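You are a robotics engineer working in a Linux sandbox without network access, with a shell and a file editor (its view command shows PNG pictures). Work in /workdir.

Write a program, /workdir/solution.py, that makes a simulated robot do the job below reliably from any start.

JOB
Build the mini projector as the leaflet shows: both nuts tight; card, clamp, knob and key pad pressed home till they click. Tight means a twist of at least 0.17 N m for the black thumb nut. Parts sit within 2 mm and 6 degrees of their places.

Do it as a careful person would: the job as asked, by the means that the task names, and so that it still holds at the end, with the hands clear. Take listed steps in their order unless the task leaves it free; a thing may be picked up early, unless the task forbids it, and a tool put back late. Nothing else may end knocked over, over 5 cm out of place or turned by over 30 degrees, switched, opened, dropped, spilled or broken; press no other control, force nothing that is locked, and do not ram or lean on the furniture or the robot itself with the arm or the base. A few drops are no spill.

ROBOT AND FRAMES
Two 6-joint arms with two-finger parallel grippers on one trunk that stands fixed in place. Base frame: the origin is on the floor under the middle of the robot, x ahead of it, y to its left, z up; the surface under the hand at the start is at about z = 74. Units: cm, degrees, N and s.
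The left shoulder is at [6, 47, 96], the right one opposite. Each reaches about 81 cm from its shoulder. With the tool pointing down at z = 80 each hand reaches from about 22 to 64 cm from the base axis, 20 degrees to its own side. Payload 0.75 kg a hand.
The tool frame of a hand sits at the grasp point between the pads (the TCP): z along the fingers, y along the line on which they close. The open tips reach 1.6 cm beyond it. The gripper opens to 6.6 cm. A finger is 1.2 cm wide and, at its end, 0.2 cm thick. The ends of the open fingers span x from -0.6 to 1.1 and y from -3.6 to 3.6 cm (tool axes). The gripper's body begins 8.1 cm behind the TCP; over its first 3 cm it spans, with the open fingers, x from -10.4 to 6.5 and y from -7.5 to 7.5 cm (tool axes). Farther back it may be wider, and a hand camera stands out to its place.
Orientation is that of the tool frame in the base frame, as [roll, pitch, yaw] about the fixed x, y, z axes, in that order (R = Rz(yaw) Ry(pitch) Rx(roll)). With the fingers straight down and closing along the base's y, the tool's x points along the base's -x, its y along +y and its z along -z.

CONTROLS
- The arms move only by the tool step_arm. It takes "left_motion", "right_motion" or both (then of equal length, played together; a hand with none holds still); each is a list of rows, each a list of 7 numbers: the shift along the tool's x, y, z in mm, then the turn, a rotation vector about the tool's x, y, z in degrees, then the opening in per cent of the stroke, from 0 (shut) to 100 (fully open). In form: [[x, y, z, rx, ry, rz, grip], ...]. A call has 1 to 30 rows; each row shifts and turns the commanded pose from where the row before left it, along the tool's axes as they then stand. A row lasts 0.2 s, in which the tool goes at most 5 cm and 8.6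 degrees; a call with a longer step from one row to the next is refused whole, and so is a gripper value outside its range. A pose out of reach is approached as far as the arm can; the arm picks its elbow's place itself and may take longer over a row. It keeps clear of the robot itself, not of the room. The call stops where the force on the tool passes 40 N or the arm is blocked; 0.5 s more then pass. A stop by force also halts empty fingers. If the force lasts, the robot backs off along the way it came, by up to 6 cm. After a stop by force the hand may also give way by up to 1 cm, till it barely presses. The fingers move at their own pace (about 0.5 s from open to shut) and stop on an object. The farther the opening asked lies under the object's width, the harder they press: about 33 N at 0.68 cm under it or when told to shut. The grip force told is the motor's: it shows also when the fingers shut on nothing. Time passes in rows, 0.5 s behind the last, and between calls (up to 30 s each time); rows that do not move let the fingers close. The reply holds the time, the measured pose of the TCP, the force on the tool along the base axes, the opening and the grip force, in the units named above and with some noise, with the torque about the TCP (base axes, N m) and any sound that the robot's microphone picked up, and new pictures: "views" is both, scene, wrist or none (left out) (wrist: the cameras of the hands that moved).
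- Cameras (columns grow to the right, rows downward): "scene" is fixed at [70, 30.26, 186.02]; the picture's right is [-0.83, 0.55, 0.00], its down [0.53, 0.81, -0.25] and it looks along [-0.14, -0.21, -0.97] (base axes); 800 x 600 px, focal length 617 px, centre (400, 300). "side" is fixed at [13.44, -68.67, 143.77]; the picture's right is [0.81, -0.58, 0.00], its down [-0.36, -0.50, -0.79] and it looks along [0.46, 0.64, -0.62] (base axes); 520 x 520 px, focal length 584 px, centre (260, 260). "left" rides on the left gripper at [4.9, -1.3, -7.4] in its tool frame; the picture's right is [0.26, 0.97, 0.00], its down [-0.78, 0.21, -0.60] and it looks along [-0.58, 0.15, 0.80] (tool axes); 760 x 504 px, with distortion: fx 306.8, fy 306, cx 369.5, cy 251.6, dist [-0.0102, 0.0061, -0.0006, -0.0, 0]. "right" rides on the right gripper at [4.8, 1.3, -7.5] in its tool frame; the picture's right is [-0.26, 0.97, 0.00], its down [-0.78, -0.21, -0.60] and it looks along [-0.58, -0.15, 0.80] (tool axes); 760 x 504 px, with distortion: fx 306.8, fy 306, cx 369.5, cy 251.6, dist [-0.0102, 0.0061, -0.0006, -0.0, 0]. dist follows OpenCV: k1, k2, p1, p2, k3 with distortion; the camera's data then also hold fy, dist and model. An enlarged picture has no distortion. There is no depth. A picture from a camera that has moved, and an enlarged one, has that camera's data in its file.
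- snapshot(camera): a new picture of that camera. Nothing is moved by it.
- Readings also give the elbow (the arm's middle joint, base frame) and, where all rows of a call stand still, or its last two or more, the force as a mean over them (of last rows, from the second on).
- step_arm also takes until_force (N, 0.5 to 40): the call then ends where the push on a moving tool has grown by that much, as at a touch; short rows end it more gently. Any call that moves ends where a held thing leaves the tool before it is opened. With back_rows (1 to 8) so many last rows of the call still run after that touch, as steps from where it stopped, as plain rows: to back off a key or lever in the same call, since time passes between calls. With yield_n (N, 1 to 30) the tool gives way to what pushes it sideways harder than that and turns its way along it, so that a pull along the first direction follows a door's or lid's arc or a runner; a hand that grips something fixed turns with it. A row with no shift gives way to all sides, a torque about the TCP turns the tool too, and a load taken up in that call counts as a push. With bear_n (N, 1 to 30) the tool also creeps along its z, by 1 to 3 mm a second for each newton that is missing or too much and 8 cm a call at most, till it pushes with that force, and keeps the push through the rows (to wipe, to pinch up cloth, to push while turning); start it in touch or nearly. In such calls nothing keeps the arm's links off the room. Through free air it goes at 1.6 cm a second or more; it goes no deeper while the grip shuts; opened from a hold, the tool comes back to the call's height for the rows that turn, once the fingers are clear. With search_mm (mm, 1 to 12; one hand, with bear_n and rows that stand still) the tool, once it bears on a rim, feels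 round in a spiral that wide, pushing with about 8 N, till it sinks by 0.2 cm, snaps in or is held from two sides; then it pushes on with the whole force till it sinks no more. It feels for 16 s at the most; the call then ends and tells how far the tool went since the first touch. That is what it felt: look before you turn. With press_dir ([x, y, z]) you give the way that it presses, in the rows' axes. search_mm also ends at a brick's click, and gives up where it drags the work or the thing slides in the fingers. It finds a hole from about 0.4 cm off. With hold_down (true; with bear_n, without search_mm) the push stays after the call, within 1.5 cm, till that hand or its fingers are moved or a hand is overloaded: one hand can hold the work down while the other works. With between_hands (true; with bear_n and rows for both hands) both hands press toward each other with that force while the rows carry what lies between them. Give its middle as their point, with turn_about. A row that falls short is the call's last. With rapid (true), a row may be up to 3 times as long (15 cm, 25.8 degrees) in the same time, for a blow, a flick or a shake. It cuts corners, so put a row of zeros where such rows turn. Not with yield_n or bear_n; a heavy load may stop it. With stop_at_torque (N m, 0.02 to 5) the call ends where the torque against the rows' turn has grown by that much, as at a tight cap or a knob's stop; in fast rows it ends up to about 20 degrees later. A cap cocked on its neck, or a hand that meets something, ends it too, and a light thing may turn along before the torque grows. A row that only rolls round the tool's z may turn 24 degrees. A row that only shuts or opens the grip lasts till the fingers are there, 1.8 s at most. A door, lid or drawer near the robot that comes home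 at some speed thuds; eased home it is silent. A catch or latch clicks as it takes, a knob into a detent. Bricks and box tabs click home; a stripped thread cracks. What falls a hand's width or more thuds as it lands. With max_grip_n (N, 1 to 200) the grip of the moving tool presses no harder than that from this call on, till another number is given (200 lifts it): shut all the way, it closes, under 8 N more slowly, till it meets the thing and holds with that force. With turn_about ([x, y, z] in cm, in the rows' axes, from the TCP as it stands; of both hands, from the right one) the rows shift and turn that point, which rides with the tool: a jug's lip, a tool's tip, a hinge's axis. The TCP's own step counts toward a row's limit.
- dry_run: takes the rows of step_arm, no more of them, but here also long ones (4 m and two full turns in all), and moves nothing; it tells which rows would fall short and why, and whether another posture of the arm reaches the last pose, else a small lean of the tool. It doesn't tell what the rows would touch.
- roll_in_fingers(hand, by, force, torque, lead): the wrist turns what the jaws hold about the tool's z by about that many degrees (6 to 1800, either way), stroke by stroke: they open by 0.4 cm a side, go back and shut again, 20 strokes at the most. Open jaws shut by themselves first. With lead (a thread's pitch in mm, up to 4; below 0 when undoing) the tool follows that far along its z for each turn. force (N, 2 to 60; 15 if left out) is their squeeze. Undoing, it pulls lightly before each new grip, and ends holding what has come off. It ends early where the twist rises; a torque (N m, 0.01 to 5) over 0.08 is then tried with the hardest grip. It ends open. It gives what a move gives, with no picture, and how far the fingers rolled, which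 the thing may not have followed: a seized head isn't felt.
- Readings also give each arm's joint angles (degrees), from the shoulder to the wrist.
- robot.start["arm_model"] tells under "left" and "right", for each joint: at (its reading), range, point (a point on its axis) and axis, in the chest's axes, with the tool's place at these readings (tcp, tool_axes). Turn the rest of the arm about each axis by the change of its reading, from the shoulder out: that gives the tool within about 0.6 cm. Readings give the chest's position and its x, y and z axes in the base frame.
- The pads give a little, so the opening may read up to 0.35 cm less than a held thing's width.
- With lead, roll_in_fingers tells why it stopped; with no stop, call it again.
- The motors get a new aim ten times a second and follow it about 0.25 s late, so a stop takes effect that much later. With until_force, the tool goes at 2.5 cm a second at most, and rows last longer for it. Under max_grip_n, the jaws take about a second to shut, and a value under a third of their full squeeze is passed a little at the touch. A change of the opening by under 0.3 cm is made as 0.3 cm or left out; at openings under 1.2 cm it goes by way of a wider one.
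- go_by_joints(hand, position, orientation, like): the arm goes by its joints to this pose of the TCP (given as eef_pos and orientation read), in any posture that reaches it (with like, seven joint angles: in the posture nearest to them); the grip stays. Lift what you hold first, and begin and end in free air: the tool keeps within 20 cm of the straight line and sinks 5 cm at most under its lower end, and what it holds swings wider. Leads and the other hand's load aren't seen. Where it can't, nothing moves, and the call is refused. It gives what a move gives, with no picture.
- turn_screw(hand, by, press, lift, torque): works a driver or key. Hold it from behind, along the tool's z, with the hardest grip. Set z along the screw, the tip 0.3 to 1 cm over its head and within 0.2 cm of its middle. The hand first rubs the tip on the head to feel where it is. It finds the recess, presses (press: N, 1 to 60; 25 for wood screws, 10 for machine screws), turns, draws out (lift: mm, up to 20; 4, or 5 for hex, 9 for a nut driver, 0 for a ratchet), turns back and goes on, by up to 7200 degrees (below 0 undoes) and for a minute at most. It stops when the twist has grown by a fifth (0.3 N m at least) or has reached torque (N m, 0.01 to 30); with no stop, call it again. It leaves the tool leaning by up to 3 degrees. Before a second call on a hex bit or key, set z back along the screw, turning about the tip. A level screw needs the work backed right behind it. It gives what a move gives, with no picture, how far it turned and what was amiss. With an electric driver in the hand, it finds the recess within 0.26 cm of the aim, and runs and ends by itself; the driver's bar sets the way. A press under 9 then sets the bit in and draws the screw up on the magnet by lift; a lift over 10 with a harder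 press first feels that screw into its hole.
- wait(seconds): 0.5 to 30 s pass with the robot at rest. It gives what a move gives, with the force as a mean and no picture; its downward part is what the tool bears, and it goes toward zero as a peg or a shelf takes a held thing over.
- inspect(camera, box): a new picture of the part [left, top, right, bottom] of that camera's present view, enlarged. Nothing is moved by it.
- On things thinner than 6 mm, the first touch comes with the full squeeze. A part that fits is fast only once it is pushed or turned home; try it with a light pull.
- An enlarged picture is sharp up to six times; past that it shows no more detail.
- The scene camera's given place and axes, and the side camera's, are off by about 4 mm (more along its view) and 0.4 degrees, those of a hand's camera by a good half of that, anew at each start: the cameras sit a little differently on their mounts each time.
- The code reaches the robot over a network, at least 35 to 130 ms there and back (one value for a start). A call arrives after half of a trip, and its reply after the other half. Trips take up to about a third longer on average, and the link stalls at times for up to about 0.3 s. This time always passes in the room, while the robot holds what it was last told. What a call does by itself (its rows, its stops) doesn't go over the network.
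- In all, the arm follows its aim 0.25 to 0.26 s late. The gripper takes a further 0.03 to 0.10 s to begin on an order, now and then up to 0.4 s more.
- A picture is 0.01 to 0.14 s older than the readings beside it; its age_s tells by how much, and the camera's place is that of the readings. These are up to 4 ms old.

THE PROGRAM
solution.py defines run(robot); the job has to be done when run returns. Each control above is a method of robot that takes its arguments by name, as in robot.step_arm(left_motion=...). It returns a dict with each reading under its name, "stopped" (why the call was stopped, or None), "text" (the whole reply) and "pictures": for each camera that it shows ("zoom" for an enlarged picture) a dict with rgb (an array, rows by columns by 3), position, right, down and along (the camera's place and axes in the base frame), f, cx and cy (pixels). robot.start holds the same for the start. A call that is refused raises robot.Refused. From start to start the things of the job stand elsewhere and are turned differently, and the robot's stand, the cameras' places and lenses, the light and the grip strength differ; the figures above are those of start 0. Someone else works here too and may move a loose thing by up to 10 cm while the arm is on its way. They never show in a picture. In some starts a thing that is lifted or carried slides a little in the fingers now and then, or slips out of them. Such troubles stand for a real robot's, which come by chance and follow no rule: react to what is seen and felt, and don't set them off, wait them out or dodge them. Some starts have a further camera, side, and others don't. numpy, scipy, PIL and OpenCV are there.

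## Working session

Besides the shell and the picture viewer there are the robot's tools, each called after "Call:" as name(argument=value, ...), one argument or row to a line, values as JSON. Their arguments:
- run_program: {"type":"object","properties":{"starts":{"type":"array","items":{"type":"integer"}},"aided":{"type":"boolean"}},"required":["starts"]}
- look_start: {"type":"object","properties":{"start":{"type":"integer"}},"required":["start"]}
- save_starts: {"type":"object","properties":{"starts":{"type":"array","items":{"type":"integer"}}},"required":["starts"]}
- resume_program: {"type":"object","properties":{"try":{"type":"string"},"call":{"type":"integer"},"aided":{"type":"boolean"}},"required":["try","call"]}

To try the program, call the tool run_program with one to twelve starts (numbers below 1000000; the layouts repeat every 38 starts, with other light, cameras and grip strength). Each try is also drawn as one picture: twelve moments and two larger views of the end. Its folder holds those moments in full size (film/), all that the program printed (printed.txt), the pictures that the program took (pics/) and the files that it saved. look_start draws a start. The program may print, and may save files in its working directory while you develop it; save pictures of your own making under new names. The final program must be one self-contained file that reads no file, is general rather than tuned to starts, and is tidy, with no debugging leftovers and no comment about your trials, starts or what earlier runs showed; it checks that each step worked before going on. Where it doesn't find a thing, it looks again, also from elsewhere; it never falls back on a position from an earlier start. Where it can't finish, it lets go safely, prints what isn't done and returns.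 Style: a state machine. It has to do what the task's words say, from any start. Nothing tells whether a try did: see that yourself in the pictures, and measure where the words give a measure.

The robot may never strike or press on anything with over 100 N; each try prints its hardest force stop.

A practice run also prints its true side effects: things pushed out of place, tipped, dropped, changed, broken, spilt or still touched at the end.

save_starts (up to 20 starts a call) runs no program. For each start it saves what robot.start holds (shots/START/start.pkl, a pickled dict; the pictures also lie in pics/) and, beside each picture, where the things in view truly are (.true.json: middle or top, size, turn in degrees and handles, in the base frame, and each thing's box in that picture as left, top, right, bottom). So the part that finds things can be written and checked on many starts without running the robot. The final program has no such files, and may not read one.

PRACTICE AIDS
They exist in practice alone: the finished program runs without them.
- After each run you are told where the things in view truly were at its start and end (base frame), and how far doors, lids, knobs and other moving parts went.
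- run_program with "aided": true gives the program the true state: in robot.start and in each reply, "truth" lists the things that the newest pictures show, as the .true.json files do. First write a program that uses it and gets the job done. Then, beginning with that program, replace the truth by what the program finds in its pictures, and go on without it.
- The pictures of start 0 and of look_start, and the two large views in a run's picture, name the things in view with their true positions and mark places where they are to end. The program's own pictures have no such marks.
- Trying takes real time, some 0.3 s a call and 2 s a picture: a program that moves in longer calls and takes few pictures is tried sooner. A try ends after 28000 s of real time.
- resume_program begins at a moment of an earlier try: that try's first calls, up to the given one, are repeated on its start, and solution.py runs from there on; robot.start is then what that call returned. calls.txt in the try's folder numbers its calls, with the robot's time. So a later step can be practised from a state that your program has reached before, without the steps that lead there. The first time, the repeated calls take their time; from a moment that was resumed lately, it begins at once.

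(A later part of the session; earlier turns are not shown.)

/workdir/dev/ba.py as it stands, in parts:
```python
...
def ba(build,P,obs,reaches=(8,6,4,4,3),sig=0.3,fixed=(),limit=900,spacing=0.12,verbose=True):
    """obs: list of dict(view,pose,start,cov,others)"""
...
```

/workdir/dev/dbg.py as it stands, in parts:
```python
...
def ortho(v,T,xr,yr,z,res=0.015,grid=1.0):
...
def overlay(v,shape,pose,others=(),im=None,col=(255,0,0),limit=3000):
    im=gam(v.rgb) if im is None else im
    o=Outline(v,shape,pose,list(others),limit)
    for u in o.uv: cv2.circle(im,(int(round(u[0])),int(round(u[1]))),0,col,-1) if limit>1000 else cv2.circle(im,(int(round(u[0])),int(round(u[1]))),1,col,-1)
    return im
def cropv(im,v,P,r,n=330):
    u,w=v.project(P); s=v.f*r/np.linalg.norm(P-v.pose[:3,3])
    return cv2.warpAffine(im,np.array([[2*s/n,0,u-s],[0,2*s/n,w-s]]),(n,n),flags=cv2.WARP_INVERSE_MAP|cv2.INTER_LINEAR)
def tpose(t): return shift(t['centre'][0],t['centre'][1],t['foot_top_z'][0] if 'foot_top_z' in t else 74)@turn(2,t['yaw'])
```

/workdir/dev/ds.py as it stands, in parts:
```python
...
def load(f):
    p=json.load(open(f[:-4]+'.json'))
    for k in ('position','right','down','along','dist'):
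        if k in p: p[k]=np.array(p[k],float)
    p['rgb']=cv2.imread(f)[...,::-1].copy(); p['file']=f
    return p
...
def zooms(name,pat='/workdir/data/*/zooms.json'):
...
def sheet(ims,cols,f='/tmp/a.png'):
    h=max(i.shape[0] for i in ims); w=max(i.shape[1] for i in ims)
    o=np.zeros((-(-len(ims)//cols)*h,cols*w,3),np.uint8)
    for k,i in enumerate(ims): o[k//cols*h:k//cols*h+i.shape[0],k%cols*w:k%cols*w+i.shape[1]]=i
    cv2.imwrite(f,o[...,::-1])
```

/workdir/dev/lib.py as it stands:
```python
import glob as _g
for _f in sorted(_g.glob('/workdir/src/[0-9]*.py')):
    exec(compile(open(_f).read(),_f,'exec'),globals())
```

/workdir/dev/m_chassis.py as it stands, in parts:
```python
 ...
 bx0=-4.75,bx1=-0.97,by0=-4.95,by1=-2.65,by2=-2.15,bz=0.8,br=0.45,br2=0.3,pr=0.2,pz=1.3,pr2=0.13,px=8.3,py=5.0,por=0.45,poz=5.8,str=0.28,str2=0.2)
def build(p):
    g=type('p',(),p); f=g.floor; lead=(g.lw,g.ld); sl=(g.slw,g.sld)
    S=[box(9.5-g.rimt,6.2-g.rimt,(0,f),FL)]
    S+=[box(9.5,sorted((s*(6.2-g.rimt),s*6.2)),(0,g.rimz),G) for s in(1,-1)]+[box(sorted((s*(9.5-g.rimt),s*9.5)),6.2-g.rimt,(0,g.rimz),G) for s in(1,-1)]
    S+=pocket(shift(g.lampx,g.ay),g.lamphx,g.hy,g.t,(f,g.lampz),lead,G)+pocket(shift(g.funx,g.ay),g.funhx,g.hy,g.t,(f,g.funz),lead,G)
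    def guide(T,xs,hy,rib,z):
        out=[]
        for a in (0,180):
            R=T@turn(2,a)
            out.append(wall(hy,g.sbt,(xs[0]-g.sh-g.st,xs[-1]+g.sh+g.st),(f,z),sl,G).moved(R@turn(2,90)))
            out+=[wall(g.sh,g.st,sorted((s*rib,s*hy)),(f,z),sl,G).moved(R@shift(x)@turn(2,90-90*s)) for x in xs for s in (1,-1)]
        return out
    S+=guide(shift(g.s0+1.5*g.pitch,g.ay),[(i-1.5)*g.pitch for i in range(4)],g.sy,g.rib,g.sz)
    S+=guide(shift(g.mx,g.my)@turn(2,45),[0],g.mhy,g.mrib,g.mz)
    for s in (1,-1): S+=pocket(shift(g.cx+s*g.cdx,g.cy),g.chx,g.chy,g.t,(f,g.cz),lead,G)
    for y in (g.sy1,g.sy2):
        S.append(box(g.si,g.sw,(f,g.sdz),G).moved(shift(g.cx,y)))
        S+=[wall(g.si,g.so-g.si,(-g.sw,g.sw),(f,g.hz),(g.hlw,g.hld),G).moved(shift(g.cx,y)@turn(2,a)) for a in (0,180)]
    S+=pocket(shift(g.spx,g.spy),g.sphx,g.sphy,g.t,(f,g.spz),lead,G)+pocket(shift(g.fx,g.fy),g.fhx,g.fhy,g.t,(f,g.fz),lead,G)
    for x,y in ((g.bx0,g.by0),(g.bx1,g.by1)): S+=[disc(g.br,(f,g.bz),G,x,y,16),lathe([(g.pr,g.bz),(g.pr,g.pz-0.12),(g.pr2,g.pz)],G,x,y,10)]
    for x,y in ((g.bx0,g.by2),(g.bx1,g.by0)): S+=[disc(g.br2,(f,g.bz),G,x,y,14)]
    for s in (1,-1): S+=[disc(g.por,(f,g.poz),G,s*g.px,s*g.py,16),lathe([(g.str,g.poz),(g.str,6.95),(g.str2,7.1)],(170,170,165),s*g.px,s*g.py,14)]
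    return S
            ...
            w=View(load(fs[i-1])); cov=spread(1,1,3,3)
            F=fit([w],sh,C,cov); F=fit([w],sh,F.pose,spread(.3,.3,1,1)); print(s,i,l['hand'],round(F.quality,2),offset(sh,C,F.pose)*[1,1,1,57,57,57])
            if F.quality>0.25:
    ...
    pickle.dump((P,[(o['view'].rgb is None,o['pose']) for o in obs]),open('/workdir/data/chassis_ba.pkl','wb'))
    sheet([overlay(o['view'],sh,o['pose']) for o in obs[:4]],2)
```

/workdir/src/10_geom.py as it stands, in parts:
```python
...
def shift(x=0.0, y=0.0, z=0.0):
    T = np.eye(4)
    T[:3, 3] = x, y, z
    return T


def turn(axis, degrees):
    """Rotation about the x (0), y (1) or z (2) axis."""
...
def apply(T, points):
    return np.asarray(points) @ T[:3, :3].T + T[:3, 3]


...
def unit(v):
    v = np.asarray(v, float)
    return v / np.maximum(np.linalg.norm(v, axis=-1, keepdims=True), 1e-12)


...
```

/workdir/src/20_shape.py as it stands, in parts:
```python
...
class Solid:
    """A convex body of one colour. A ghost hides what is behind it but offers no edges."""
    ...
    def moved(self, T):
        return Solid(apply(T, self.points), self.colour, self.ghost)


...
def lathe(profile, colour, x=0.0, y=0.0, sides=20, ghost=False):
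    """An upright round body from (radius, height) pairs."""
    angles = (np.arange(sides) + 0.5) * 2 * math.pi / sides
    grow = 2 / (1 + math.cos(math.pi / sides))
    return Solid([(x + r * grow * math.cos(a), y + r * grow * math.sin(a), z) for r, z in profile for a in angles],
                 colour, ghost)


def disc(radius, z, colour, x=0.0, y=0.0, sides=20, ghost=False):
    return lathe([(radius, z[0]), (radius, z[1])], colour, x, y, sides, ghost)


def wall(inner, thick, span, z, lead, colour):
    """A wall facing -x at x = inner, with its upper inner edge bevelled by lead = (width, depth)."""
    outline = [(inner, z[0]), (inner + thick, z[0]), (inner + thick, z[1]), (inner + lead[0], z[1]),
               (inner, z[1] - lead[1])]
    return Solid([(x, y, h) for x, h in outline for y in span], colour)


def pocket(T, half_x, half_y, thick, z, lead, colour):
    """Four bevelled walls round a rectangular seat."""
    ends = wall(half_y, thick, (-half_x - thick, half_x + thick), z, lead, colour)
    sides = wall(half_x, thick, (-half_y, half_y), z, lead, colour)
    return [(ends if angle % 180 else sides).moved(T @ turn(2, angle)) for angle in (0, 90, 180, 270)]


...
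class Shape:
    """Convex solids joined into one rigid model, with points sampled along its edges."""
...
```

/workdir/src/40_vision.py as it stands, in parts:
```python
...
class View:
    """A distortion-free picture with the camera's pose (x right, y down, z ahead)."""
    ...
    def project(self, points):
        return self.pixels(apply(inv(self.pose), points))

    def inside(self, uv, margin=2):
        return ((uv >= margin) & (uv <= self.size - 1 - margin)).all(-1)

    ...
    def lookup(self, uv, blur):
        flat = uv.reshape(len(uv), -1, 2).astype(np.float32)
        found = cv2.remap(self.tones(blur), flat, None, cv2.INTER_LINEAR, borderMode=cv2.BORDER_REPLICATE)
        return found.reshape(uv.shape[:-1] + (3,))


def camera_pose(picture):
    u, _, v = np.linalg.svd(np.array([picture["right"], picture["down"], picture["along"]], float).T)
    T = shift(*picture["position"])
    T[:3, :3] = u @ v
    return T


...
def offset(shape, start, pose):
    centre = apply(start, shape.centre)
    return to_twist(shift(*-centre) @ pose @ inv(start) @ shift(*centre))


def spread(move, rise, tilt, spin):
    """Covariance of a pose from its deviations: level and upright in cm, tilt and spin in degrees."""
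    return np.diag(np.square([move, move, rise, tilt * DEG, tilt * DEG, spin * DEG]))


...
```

View /tmp/a.png

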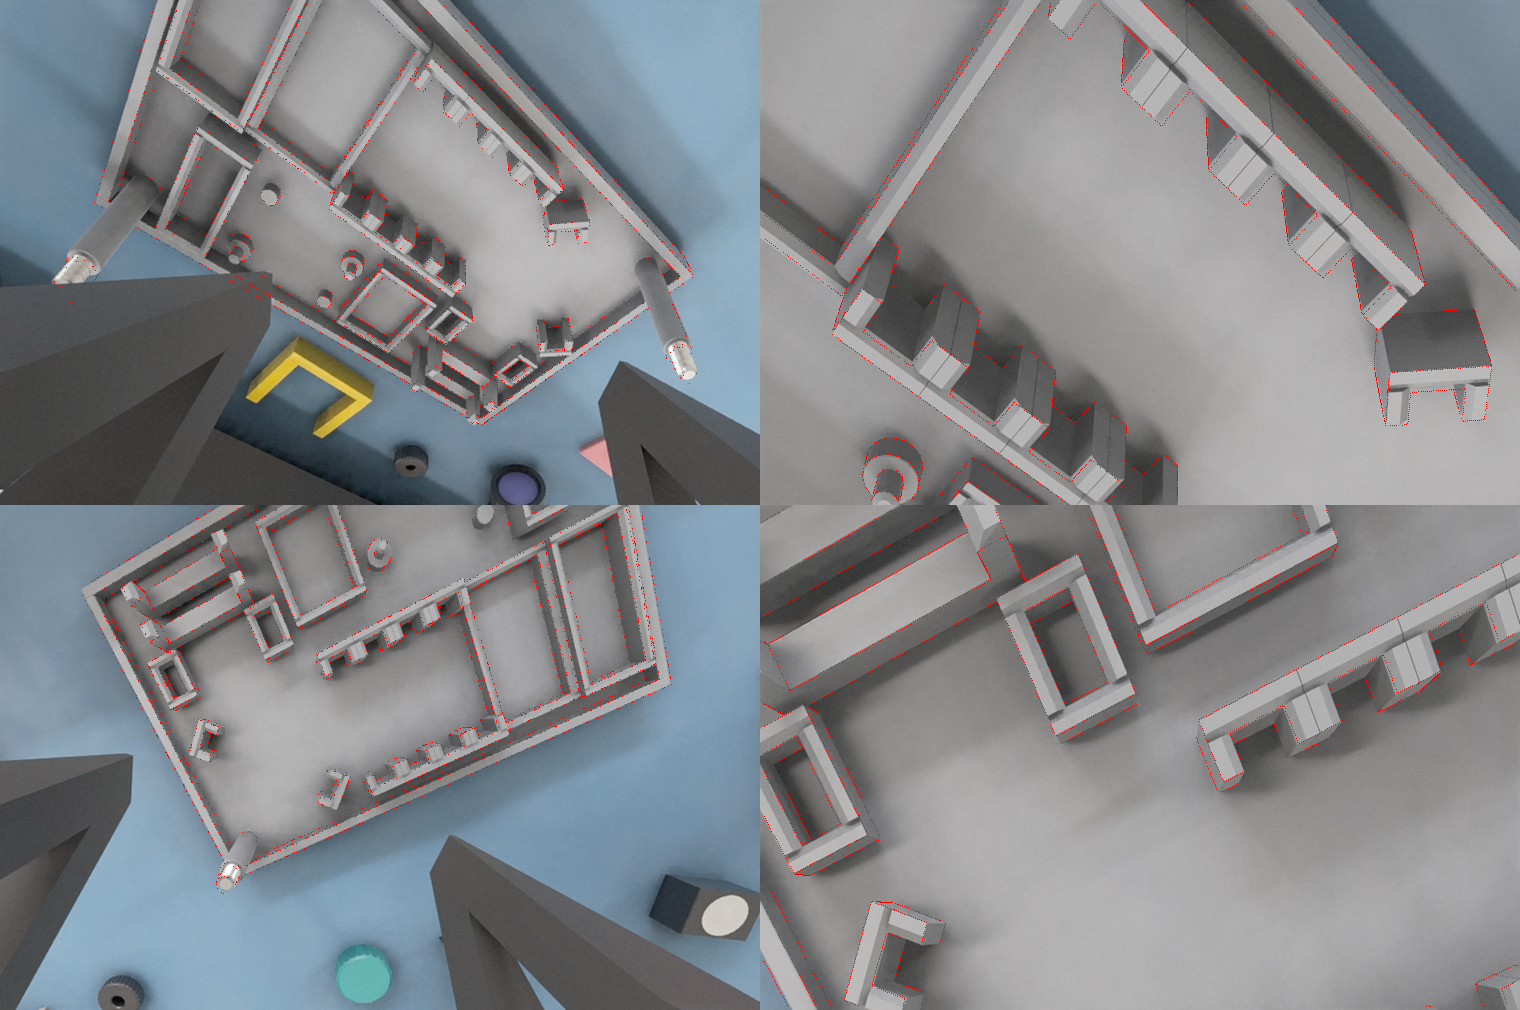

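```bash
cd /workdir/dev && export OMP_NUM_THREADS=1 OPENBLAS_NUM_THREADS=1 && python3 - <<'EOF'
import re
s=open('m_chassis.py').read()
s=s.replace("def build(p):","""P.update(floor=0.4, rimz=1.2, rimt=0.38, t=0.27, lw=0.1, ld=0.17, lampx=-7.7, ay=2.4, lampz=1.35, lamphx=1.035, hy=2.535, funx=-4.74, funz=1.05, funhx=1.335, s0=-2.39, pitch=1.4, sh=0.385, st=0.315, sy=2.535, sbt=0.315, rib=2.03, sz=2.0, slw=0.1, sld=0.17, mx=5.8, my=2.4, mhy=2.835, mrib=2.33, mz=2.0, cx=5.8, cdx=2.1, cy=-2.1, chx=0.335, chy=0.635, cz=1.25, sy1=-3.47, sy2=-4.7, sw=0.3, sdz=1.49, si=1.535, so=1.93, hz=2.8, hlw=0.15, hld=0.4, spx=1.3, spy=-3.5, sphx=1.135, sphy=1.535, spz=1.05, fx=-6.6, fy=-3.3, fhx=0.635, fhy=2.035, fz=1.55, bx0=-4.79, bx1=-0.99, by0=-4.9, by1=-2.6, by2=-2.1, bz=0.85, br=0.45, br2=0.3, pr=0.2, pz=1.55, pr2=0.1, px=8.3, py=5.0, por=0.43, poz=5.6, str=0.29, str2=0.2)
def build(p):""")
s=s.replace("; print(s,i,l['hand'],round(F.quality,2),offset(sh,C,F.pose)*[1,1,1,57,57,57])","")
s=s.replace("sheet([overlay(o['view'],sh,o['pose']) for o in obs[:4]],2)","""ims=[]
    for P3,r in (((5.8,-4,2),3),((8.3,5,6),1.6),((-1,-2.6,1),1.3),((0.3,4.6,2),1.3)):
        c=[]
        for o in obs:
            v=o['view']; X=apply(o['pose'],P3); u=v.project(X); sc=v.f/np.linalg.norm(X-v.pose[:3,3])
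            if v.inside(u,sc*r*0.6): c.append((-sc*unit(X-v.pose[:3,3])[:2].dot(unit(X-v.pose[:3,3])[:2])**.25,len(c),o,X))
        for _,_,o,X in sorted(c)[:2]:
            ims.append(cropv(overlay(o['view'],sh,o['pose']),o['view'],X,r,400))
    sheet(ims,4)""")
open('m_chassis.py','w').write(s)
EOF
time python3 m_chassis.py | tail -1
```

```text
floor=0.719, rimz=1.548, rimt=0.377, t=0.274, lw=-0.013, ld=0.120?, lampx=-7.681, ay=2.402, lampz=1.669, lamphx=1.028, hy=2.525, funx=-4.728, funz=1.381, funhx=1.331, s0=-2.387, pitch=1.400, sh=0.388, st=0.297, sy=2.527, sbt=0.314, rib=2.029, sz=2.299, slw=-0.018, sld=0.137?, mx=5.787, my=2.397, mhy=2.827, mrib=2.326, mz=2.297, cx=5.788, cdx=2.093, cy=-2.088, chx=0.333, chy=0.632, cz=1.591, sy1=-3.466, sy2=-4.701, sw=0.302, sdz=1.824, si=1.531, so=1.926, hz=3.149, hlw=-0.009, hld=0.400?, spx=1.307, spy=-3.485, sphx=1.132, sphy=1.530, spz=1.388, fx=-6.579, fy=-3.286, fhx=0.632, fhy=2.030, fz=1.877, bx0=-4.776, bx1=-0.987, by0=-4.887, by1=-2.590, by2=-2.094, bz=1.190, br=0.448, br2=0.296, pr=0.198, pz=1.839, pr2=0.211, px=8.276, py=4.950, por=0.421, poz=5.859, str=0.314, str2=0.190
real	0m12.653s
user	0m12.225s
sys	0m0.698s
```

View /tmp/a.png

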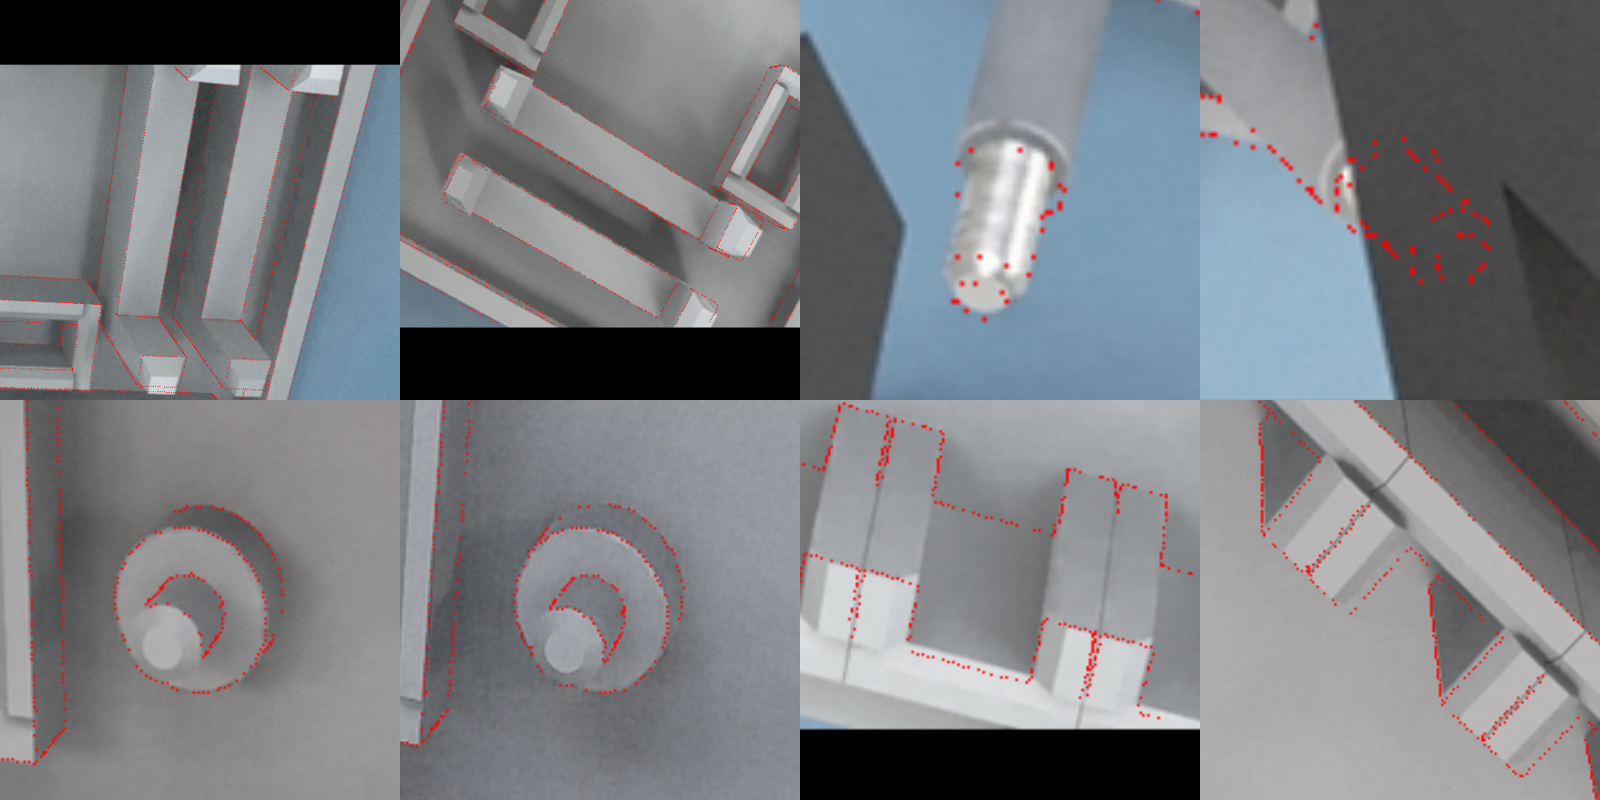

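```bash
cd /workdir/dev && cat > ../src/30_parts.py <<'EOF'


# ---------------------------------------------------------------- the kit, measured in cm

CLOTH = (70, 105, 135)
GREY, DARK, STEEL = (105, 105, 108), (42, 42, 44), (165, 165, 165)
FLOOR, LEAD = 0.4, (0.12, 0.12)
POSTS = ((8.3, 5.0), (-8.3, -5.0))


def plate_guides(T, slots, half):
    """Two grooved uprights that take plates at these places along x."""
    solids = []
    for side in (T, T @ turn(2, 180)):
        solids.append(wall(half, 0.315, (slots[0] - 0.7, slots[-1] + 0.7), (FLOOR, 2.0), LEAD, GREY).moved(side @ turn(2, 90)))
        for x, s in itertools.product(slots, (1, -1)):
            rib = wall(0.385, 0.315, sorted((s * (half - 0.5), s * half)), (FLOOR, 2.0), LEAD, GREY)
            solids.append(rib.moved(side @ shift(x) @ turn(2, 90 - 90 * s)))
    return solids


def saddle(T, z, colour):
    """A bar with two horns that holds the lens barrel; z gives its foot, its top and the horns' top."""
    horn = Solid([(x, s * y, h) for x, y, h in ((1.535, 0.3, z[0]), (1.93, 0.3, z[0]), (1.93, 0.3, z[2]),
                                                (1.535, 0.3, z[2] - 0.2), (1.7, 0.3, z[2])) for s in (1, -1)], colour)
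    return [box(1.535, 0.3, z[:2], colour).moved(T), horn.moved(T), horn.moved(T @ turn(2, 180))]


def posts():
    solids = []
    for x, y in POSTS:
        solids += [disc(0.43, (FLOOR, 5.6), GREY, x, y, 16), lathe([(0.3, 5.6), (0.3, 6.98), (0.2, 7.1)], STEEL, x, y, 14)]
    return solids


def chassis():
    solids = [box(9.1, 5.8, (0, FLOOR), (88, 88, 90))]
    for T in (np.eye(4), turn(2, 180)):
        solids += [box(9.5, (5.83, 6.2), (0, 1.2), GREY).moved(T), box((9.13, 9.5), 5.83, (0, 1.2), GREY).moved(T)]
    for x, y, half_x, half_y, top in ((-7.7, 2.4, 1.035, 2.535, 1.38), (-4.74, 2.4, 1.335, 2.535, 1.08),
                                      (3.7, -2.1, 0.335, 0.635, 1.29), (7.9, -2.1, 0.335, 0.635, 1.29),
                                      (1.3, -3.5, 1.135, 1.535, 1.08), (-6.6, -3.3, 0.635, 2.035, 1.58)):
        solids += pocket(shift(x, y), half_x, half_y, 0.275, (FLOOR, top), LEAD, GREY)
    solids += plate_guides(shift(-0.3, 2.4), (-2.1, -0.7, 0.7, 2.1), 2.535)
    solids += plate_guides(shift(5.8, 2.4) @ turn(2, 45), (0,), 2.835)
    for y in (-3.475, -4.715):
        solids += saddle(shift(5.8, y), (FLOOR, 1.5, 2.95), GREY)
    for x, y in ((-4.8, -4.9), (-1.0, -2.6)):
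        solids += [disc(0.45, (FLOOR, 0.88), GREY, x, y, 16), lathe([(0.2, 0.88), (0.2, 1.53), (0.11, 1.68)], GREY, x, y, 10)]
    solids += [disc(0.3, (FLOOR, 0.88), GREY, x, y, 14) for x, y in ((-4.8, -2.1), (-1.0, -4.9))]
    return solids + posts()
EOF
cat > camfix.py <<'EOF'
from dbg import *
CH=Shape(chassis())
FIX={}
for s,cam,f,t in zooms('chassis'):
    v=View(load(f)); F=fit([v],CH,tpose(t),spread(0.9,0.8,0.5,0.8)); F=fit([v],CH,F.pose,spread(0.2,0.5,0.5,0.5))
    d=offset(CH,tpose(t),F.pose); FIX[s,cam]=shift(*(-d[:3]))
    if __name__=='__main__': print(s,cam,round(F.quality,2),d*[1,1,1,57,57,57])
def views(name,cams=('scene','side')):
    for s,cam,f,t in zooms(name):
        if cam in cams and (s,cam) in FIX:
            p=load(f); yield s,cam,View(p,FIX[s,cam]@camera_pose(p)),t
EOF
export OMP_NUM_THREADS=1; python3 camfix.py; python3 -c "
from camfix import *
def g(n,s,c='scene'): return [(v,t) for a,b,v,t in views(n,(c,)) if a==s][0]
v,t=g('cover',22); sh=Shape([box(9.5,6.2,(0,4.7),(220,220,220))]); F=fit([v],sh,tpose(t),spread(.5,.2,.3,.7)); a=ortho(v,F.pose,(-10,10),(-6.5,6.5),4.7,0.02)
v,t=g('board',22); sh=Shape([box(2.4,1.9,(0,0.2),(40,110,50))]); F=fit([v],sh,tpose(t),spread(.3,.2,.3,.7)); b=ortho(v,F.pose,(-3,3),(-2.5,2.5),0.2,0.0125,0.5); print(inv(F.pose)@v.pose[:,3])
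v,t=g('projector lens',22); c=ortho(v,tpose(t),(-2.5,2.5),(-4,4),1.75,0.0125,0.5); print(inv(tpose(t))@v.pose[:,3])
v,t=g('lamp',22); d=ortho(v,tpose(t),(-2.5,2.5),(-3.5,3.5),4.4,0.015,0.5); print(t['name'],inv(tpose(t))@v.pose[:,3])
v,t=g('funnel',12); e=ortho(v,tpose(t),(-2.5,2.5),(-3.5,3.5),4.4,0.015,0.5);print(inv(tpose(t))@v.pose[:,3])
v,t=g('card',22); f=ortho(v,tpose(t),(-3,3),(-2.5,2.5),0.0,0.015,0.5);print(inv(tpose(t))@v.pose[:,3])
v,t=g('orange',22); h=ortho(v,tpose(t),(-9,11),(-4.5,4.5),0.0,0.025,1);print(inv(tpose(t))@v.pose[:,3])
o=np.zeros((1130,1900,3),np.uint8)
for im,x,y in ((a,0,0),(b,1010,0),(c,1495,0),(d,0,655),(e,340,655),(f,680,655),(h,1090,655)): o[y:y+im.shape[0],x:x+im.shape[1]]=im
sheet([o],1)
"
```

```text
0 scene 0.6 [-0.605  0.485  1.437 -0.216  0.149 -0.361]
0 side 0.7 [ 0.007 -0.016  0.603 -0.092 -0.059 -0.375]
12 scene 0.55 [ 0.685  0.626 -0.002  0.112 -0.29  -0.63 ]
12 side 0.63 [-0.38   0.704  0.596  0.077  0.019 -0.018]
21 scene 0.55 [-0.005  0.782  0.231  0.468 -0.049  0.207]
21 side 0.67 [ 0.377 -0.405  0.416 -0.096 -0.117 -0.115]
22 scene 0.51 [-0.35  -1.157  1.01  -0.304 -0.083  0.235]
22 side 0.63 [-0.205 -0.168  0.809 -0.009 -0.034  0.08 ]
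3 scene 0.61 [-0.163 -0.152  0.857 -0.654  0.144 -0.166]
3 side 0.41 [-0.001 -0.199  0.716 -0.199 -0.025  0.152]
9 scene 0.6 [-0.225 -0.615  0.943  0.307  0.169  0.178]
9 side 0.62 [-0.468  0.267  0.708 -0.042  0.209  0.042]
[  1.461 -33.232 108.872   1.   ]
[-32.036  -4.198 108.41    1.   ]
finned lamp block [  7.3    39.823 108.41    1.   ]
[-25.587   7.118 113.022   1.   ]
[ 13.729  -5.516 107.91    1.   ]
[ 31.321 -32.113 107.81    1.   ]
```

View /tmp/a.png

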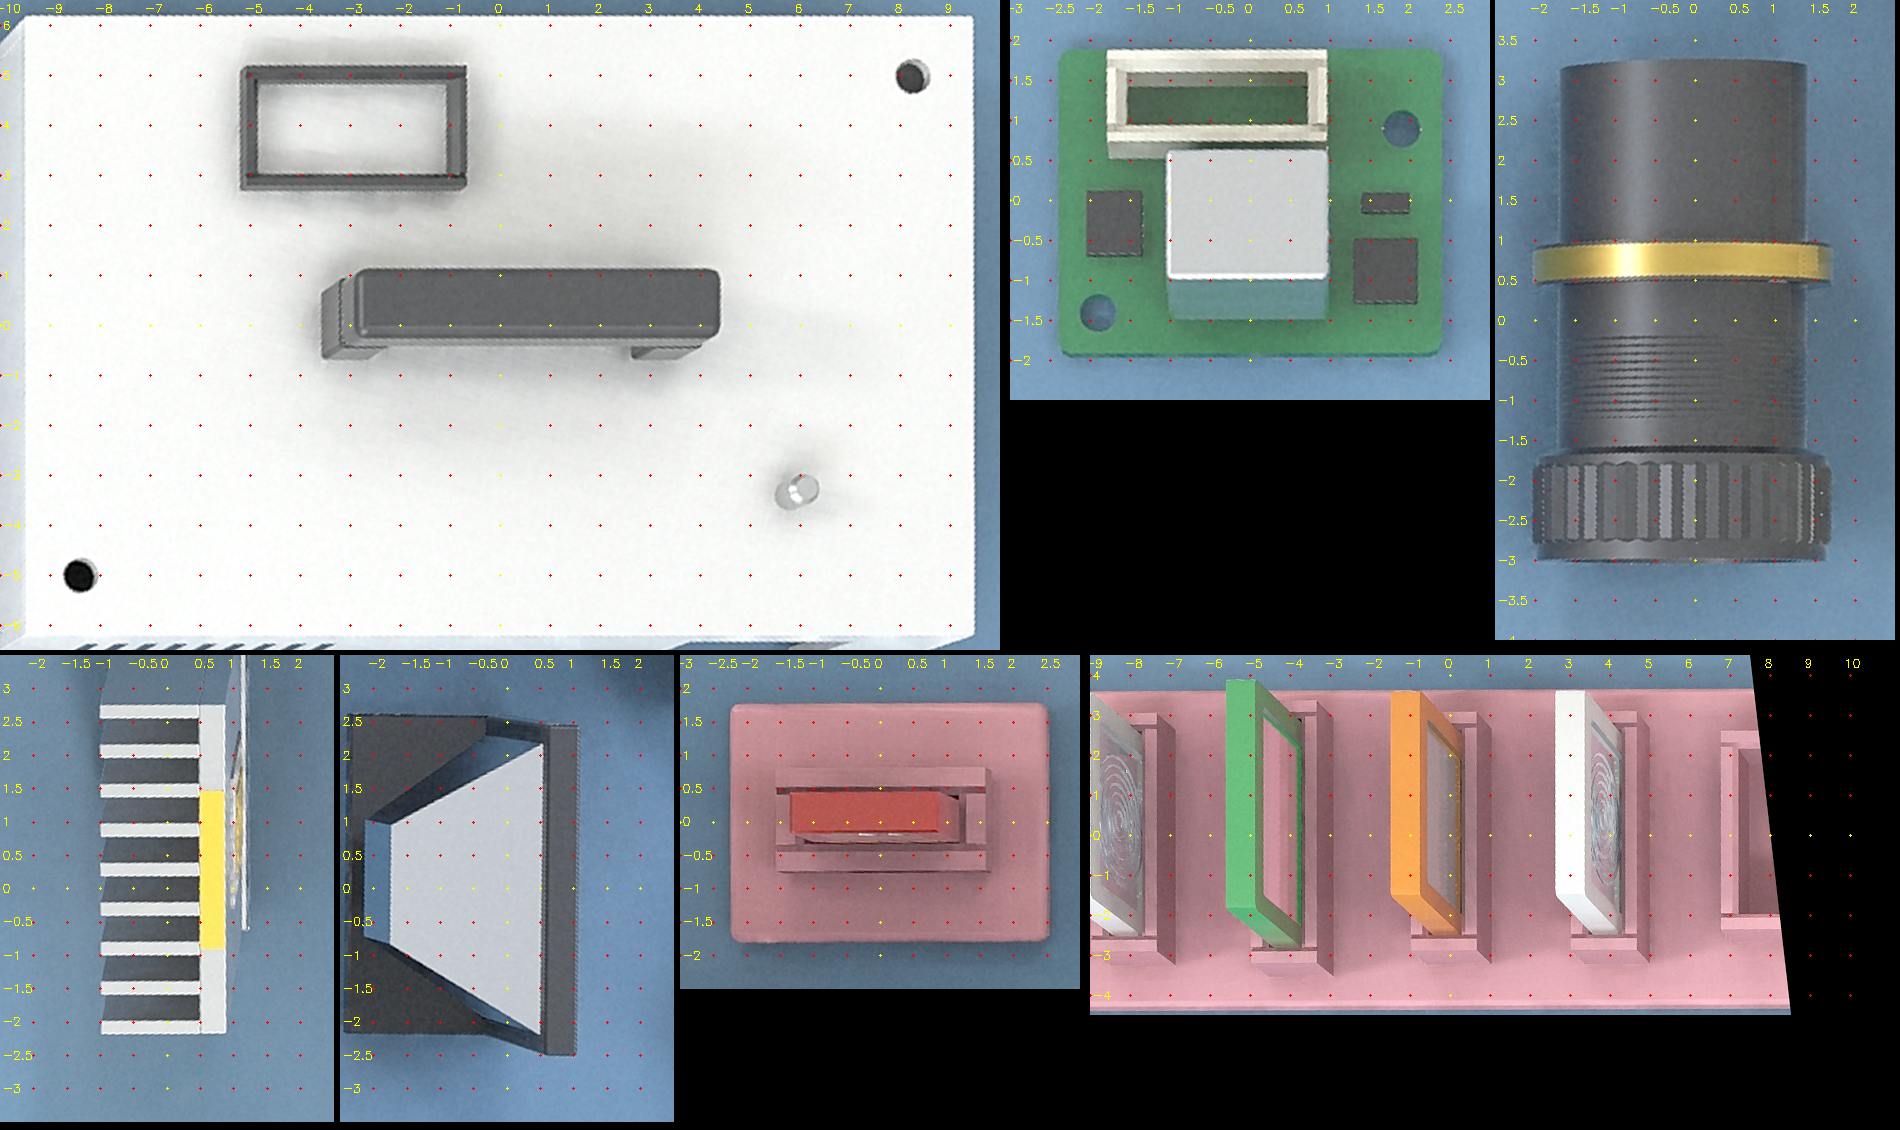

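```bash
cd /workdir/dev
cat > m_parts.py <<'EOF'
from ba import *
from camfix import *
import sys
PINK=(190,115,125); WHITE=(205,205,200)
def ns(p): return type('p',(),p)
def lamp(p):
    g=ns(p); A=(165,168,175)
    S=[box(1,2.5,(0,g.b),A),box((g.x0,g.x1),g.hy,(g.b,4.4),A),box((g.x0,g.x1),g.my,(4.4,4.41),(225,190,50)),box((g.x1,g.x1+0.05),g.ly,(g.lz-g.ly,g.lz+g.ly),(215,215,210)),box((g.x1,g.x1+0.08),g.ly2,(g.lz-g.ly2,g.lz+g.ly2),(225,190,50))]
    S+=[box((g.fx,g.x0),g.ft,(g.b,4.4),A).moved(shift(0,(i-4)*g.fp)) for i in range(9)]+[box((g.fx+0.15,g.x0),g.hy-0.1,(g.b,3.6),(55,57,62),True)]
    return S
def funnel(p):
    g=ns(p)
    return [box(1.3,2.5,(0,g.b),DARK),box((g.x0,g.x1),g.hy,(g.b,4.4),DARK),Solid([(x,s*y,g.cz+u*z) for x,y,z in((g.x0,g.wy,g.wz),(g.nx,g.ny,g.nz)) for s in(1,-1) for u in(1,-1)],(190,195,200)),box((g.x1,g.x1+0.01),g.py,(g.cz-g.pz,g.cz+g.pz),(215,215,215))]
def board(p):
    g=ns(p); K=(45,45,45)
    S=[box(2.4,1.9,(0,g.t),(40,105,55)),box(g.cx,(g.cy0,g.cy1),(g.t,2.0),(190,190,192))]+pocket(shift(g.sx,g.sy),g.hx,g.hy,g.w,(g.t,g.sz),LEAD,(200,195,175))
    S+=[box(x,y,(g.t,g.t+0.08),K) for x,y in(((g.a0,g.a1),(g.a2,g.a3)),((g.b0,g.b1),(g.b2,g.b3)),((g.c0,g.c1),(g.c2,g.c3)))]
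    return S
def speaker(p):
    g=ns(p); return [box(1.1,1.5,(0,2.2),DARK),disc(g.r,(2.2,2.21),(195,195,190),sides=24)]
def lens(p):
    g=ns(p); T=shift(z=1.75)@turn(0,-90)
    return [s.moved(T) for s in [disc(g.r,(g.y0,3.1),(52,52,54),sides=32),disc(g.r2,(g.g0,g.g1),(175,140,50),sides=32),disc(g.r3,(-3.1,g.y0),(52,52,54),sides=32),disc(g.l1,(3.1,3.11),(85,80,150),sides=24),disc(g.l2,(-3.11,-3.1),(85,80,150),sides=24)]]
def clamp(p):
    g=ns(p); Y=(215,180,45)
    return [s.moved(shift(0,2.4,0.6)@turn(0,90)) for s in [box(2.4,0.6,(g.b,4.8),Y),box((g.l,2.4),0.6,(0,g.b),Y),box((-2.4,-g.l),0.6,(0,g.b),Y)]]
def cover(p):
    g=ns(p); W=(215,215,210); K=(50,50,52); h=g.h
    S=[box(9.5,6.2,(0,h),W),box(g.hx,g.hy,(g.hz,6.9),K)]+[box(sorted((s*g.px,s*g.hx)),g.hy,(h,g.hz),K) for s in(1,-1)]
    S+=pocket(shift(g.kx,g.ky),g.khx,g.khy,g.kt,(h,g.kz),LEAD,K)+[disc(g.sr,(h,g.sz),(150,150,148),g.sx,g.sy,14)]+[disc(g.hr,(h,h+0.005),(35,35,35),s*g.ox,s*g.oy,14) for s in(1,-1)]
    return S
def nut(p):
    g=ns(p); return [disc(1.1,(g.z,1.2),DARK,sides=28),disc(g.r0,(0,g.z),DARK,sides=28),disc(g.r,(1.2,1.205),(15,15,17),sides=16)]
def knob(p):
    g=ns(p); return [disc(g.r,(0,g.h),(35,140,135),sides=28)]
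def keypad(p):
    g=ns(p); return [box(g.x,g.y,(0,g.h),(120,120,122))]+[disc(g.r,(g.h,g.h+0.06),DARK,i*g.p,0,16) for i in(-1,0,1)]
def cardstand(p):
    g=ns(p); return [box(g.x,g.y,(0,g.b),PINK)]+pocket(np.eye(4),g.hx,g.hy,g.w,(g.b,g.z),LEAD,PINK)+[box(1.1,0.3,(0.5,3.1),(185,45,45))]
def cradle(p):
    g=ns(p); return [box(g.x,g.y,(0,g.b),PINK)]+saddle(shift(0,g.y0),(g.b,g.z,g.h),PINK)+saddle(shift(0,g.y1),(g.b,g.z,g.h),PINK)
def rack(p):
    g=ns(p); S=[box((g.x0,g.x1),g.y,(0,g.b),PINK)]
    for x,hx,hy,c in ((-10,.35,2.5,(40,70,170)),(-6,.35,2.5,WHITE),(-2,.35,2.8,(50,140,65)),(2,.35,2.5,(220,120,35)),(6,.35,2.5,WHITE),(10,.6,2,None)):
        S+=pocket(shift(x),hx+g.c,hy+g.c,g.w,(g.b,g.z),LEAD,PINK)
        if c: S+=[box(hx,hy,(0.6,5.0),c).moved(shift(x)),box(hx+0.005,hy-g.fy,(1.0,5.0-g.fz),(130,110,120)).moved(shift(x))]
    return S
M=dict(lamp=('finned',lamp,dict(b=0.3,x0=0.5,x1=0.9,hy=2.47,my=1.2,ly=0.9,ly2=0.6,lz=2.4,fx=-0.98,ft=0.09,fp=0.595)),
 funnel=('funnel',funnel,dict(b=0.3,x0=0.8,x1=1.25,hy=2.47,cz=2.35,wy=2.2,wz=1.8,nx=-1.25,ny=0.9,nz=0.8,py=2.15,pz=1.75)),
 board=('board',board,dict(t=0.2,cx=1.0,cy0=-1.5,cy1=0.1,sx=-0.4,sy=1.1,hx=1.13,hy=0.33,w=0.25,sz=0.95,a0=-2.05,a1=-1.35,a2=-0.7,a3=0.1,b0=1.3,b1=2.1,b2=-1.3,b3=-0.5,c0=1.4,c1=2.0,c2=-0.17,c3=0.07)),
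 speaker=('speaker',speaker,dict(r=0.95)),lens=('projector lens',lens,dict(r=1.5,y0=-1.8,r2=1.75,g0=0.4,g1=0.8,r3=1.75,l1=1.2,l2=1.25)),
 clamp=('clamp',clamp,dict(b=4.2,l=1.8)),
 cover=('cover',cover,dict(h=4.7,hx=3.6,hy=0.65,hz=6.1,px=2.6,kx=-3.0,ky=3.9,khx=1.95,khy=0.95,kt=0.25,kz=5.2,sr=0.3,sz=5.6,sx=5.8,sy=-3.4,hr=0.34,ox=8.3,oy=5.0)),
 nut=('nut',nut,dict(z=0.2,r0=0.95,r=0.35)),knob=('other',knob,dict(r=1.2,h=1.4)),keypad=('other',keypad,dict(x=1.8,y=0.85,h=1.5,r=0.38,p=1.15)),
 cardstand=('card',cardstand,dict(x=2.4,y=1.8,b=0.4,hx=1.2,hy=0.4,w=0.4,z=1.4)),cradle=('other',cradle,dict(x=2.5,y=2.9,b=0.4,y0=-1.2,y1=1.3,z=1.0,h=2.3)),
 rack=('orange',rack,dict(x0=-12,x1=12,y=3.9,b=0.5,c=0.1,w=0.4,z=1.9,fy=0.4,fz=0.4)))
ims=[]
for nm in sys.argv[1:]:
    key,b,P=M[nm]; sh=Shape(b(P),0.08); obs=[]; last={}
    for s,cam,v,t in views(key):
        T=tpose(t); T[2,3]=74; cov=spread(.4,.15,.3,1.5); T0=[T]
        if nm=='rack': T0=[T@shift(-2)]
        if nm=='lens' and s==21: continue
        if nm=='clamp': T0=[T,T@turn(2,180)]
        if key=='other':
            T0=[T@turn(2,a) for a in range(0,180 if nm!='knob' else 1,15)]; cov=spread(.5,.15,.3,6)
            c=v.lookup(v.project(np.array([t['centre']],float)+[[0,0,0],[.4,.4,0],[-.4,.4,0],[.4,-.4,0],[-.4,-.4,0]])[None],3)[0].mean(0)
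            if (nm=='knob')!=(c[2]>0.45) or (nm=='cradle')!=(c[1]>0.05 and c[2]<-0.1): continue
        F=max([fit([v],sh,T,cov) for T in T0],key=lambda f:f.merit)
        if F.quality>(0.25 if nm!='keypad' else 0.4): obs.append(dict(view=v,pose=F.pose,start=F.pose,cov=spread(.4,.3,.3,1.5)))
    print(nm); P=ba(b,P,obs,(10,8,6,4,4,3),spacing=0.06); sh=Shape(b(P),0.03)
    for o in obs[:2]+obs[3:4]: ims.append(cropv(overlay(o['view'],sh,o['pose']),o['view'],apply(o['pose'],sh.centre),sh.radius*0.9,300))
sheet(ims,6)
EOF
export OMP_NUM_THREADS=1; time python3 m_parts.py lamp funnel board speaker lens clamp cover nut knob keypad cardstand cradle rack
```

```text
lamp
q [0.57 0.68 0.61 0.59 0.65 0.59 0.61 0.61 0.43 0.44 0.61]
b=0.389, x0=0.527, x1=0.899, hy=2.487, my=1.184, ly=0.994, ly2=0.590, lz=2.322, fx=-0.993, ft=0.110, fp=0.597
funnel
q [0.53 0.65 0.54 0.68 0.86 0.73 0.76 0.6  0.76 0.71 0.59 0.64]
b=0.254, x0=0.810, x1=1.278, hy=2.474, cz=2.340, wy=2.228, wz=1.789, nx=-1.311, ny=0.914, nz=0.933, py=2.019, pz=1.718
board
q [0.67 0.66 0.72 0.67 0.65 0.74 0.66 0.68 0.71 0.7  0.63]
t=0.219, cx=0.996, cy0=-1.497, cy1=0.105, sx=-0.402, sy=1.104, hx=1.124, hy=0.322, w=0.259, sz=0.925, a0=-2.053, a1=-1.344, a2=-0.700, a3=0.105, b0=1.291, b1=2.097, b2=-1.293, b3=-0.495, c0=1.400, c1=1.996, c2=-0.159, c3=0.076
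speaker
q [0.48 0.72 0.57 0.53 0.63 0.57 0.64 0.59 0.53 0.63 0.56]
r=0.970
lens
q [0.56 0.49 0.46 0.43 0.54 0.62 0.45 0.54 0.41 0.53]
r=1.462, y0=-1.797, r2=1.781, g0=0.377, g1=0.832, r3=1.750, l1=1.208, l2=1.487
clamp
q [0.72 0.76 0.6  0.75 0.43 0.56 0.42 0.49 0.54 0.6  0.55 0.73]
b=4.202, l=1.778
cover
q [0.72 0.66 0.71 0.69 0.67 0.69 0.65 0.74 0.75 0.69 0.73 0.58]
h=4.440, hx=3.536, hy=0.636, hz=5.884, px=2.638, kx=-2.996, ky=3.895, khx=1.941, khy=0.945, kt=0.244, kz=4.907, sr=0.314, sz=5.217, sx=5.792, sy=-3.389, hr=0.321, ox=8.317, oy=4.993
nut
q [0.55 0.55 0.38 0.63 0.57 0.6  0.33 0.59 0.46 0.67 0.48 0.6 ]
z=0.483, r0=0.677, r=0.332
knob
q []
r=1.200?, h=1.400?
keypad
q [0.66 0.6 ]
x=1.848, y=0.888, h=1.462, r=0.420, p=1.163
cardstand
q [0.53 0.66 0.58 0.5  0.63 0.67 0.63 0.5  0.66 0.49 0.46]
x=2.397, y=1.801, b=0.419, hx=1.165, hy=0.376, w=0.402, z=1.284
cradle
q [0.66 0.65 0.56 0.56 0.59 0.73 0.69 0.6  0.62]
x=2.801, y=2.999, b=0.385, y0=-1.410, y1=1.188, z=0.916, h=1.941
rack
q [0.54 0.6  0.57 0.53 0.55 0.56 0.53 0.54 0.55 0.53 0.56 0.54]
x0=-12.169, x1=12.198, y=4.014, b=0.552, c=0.073, w=0.401, z=1.877, fy=0.500, fz=0.591
real	0m28.822s
user	0m29.402s
sys	0m0.644s
```

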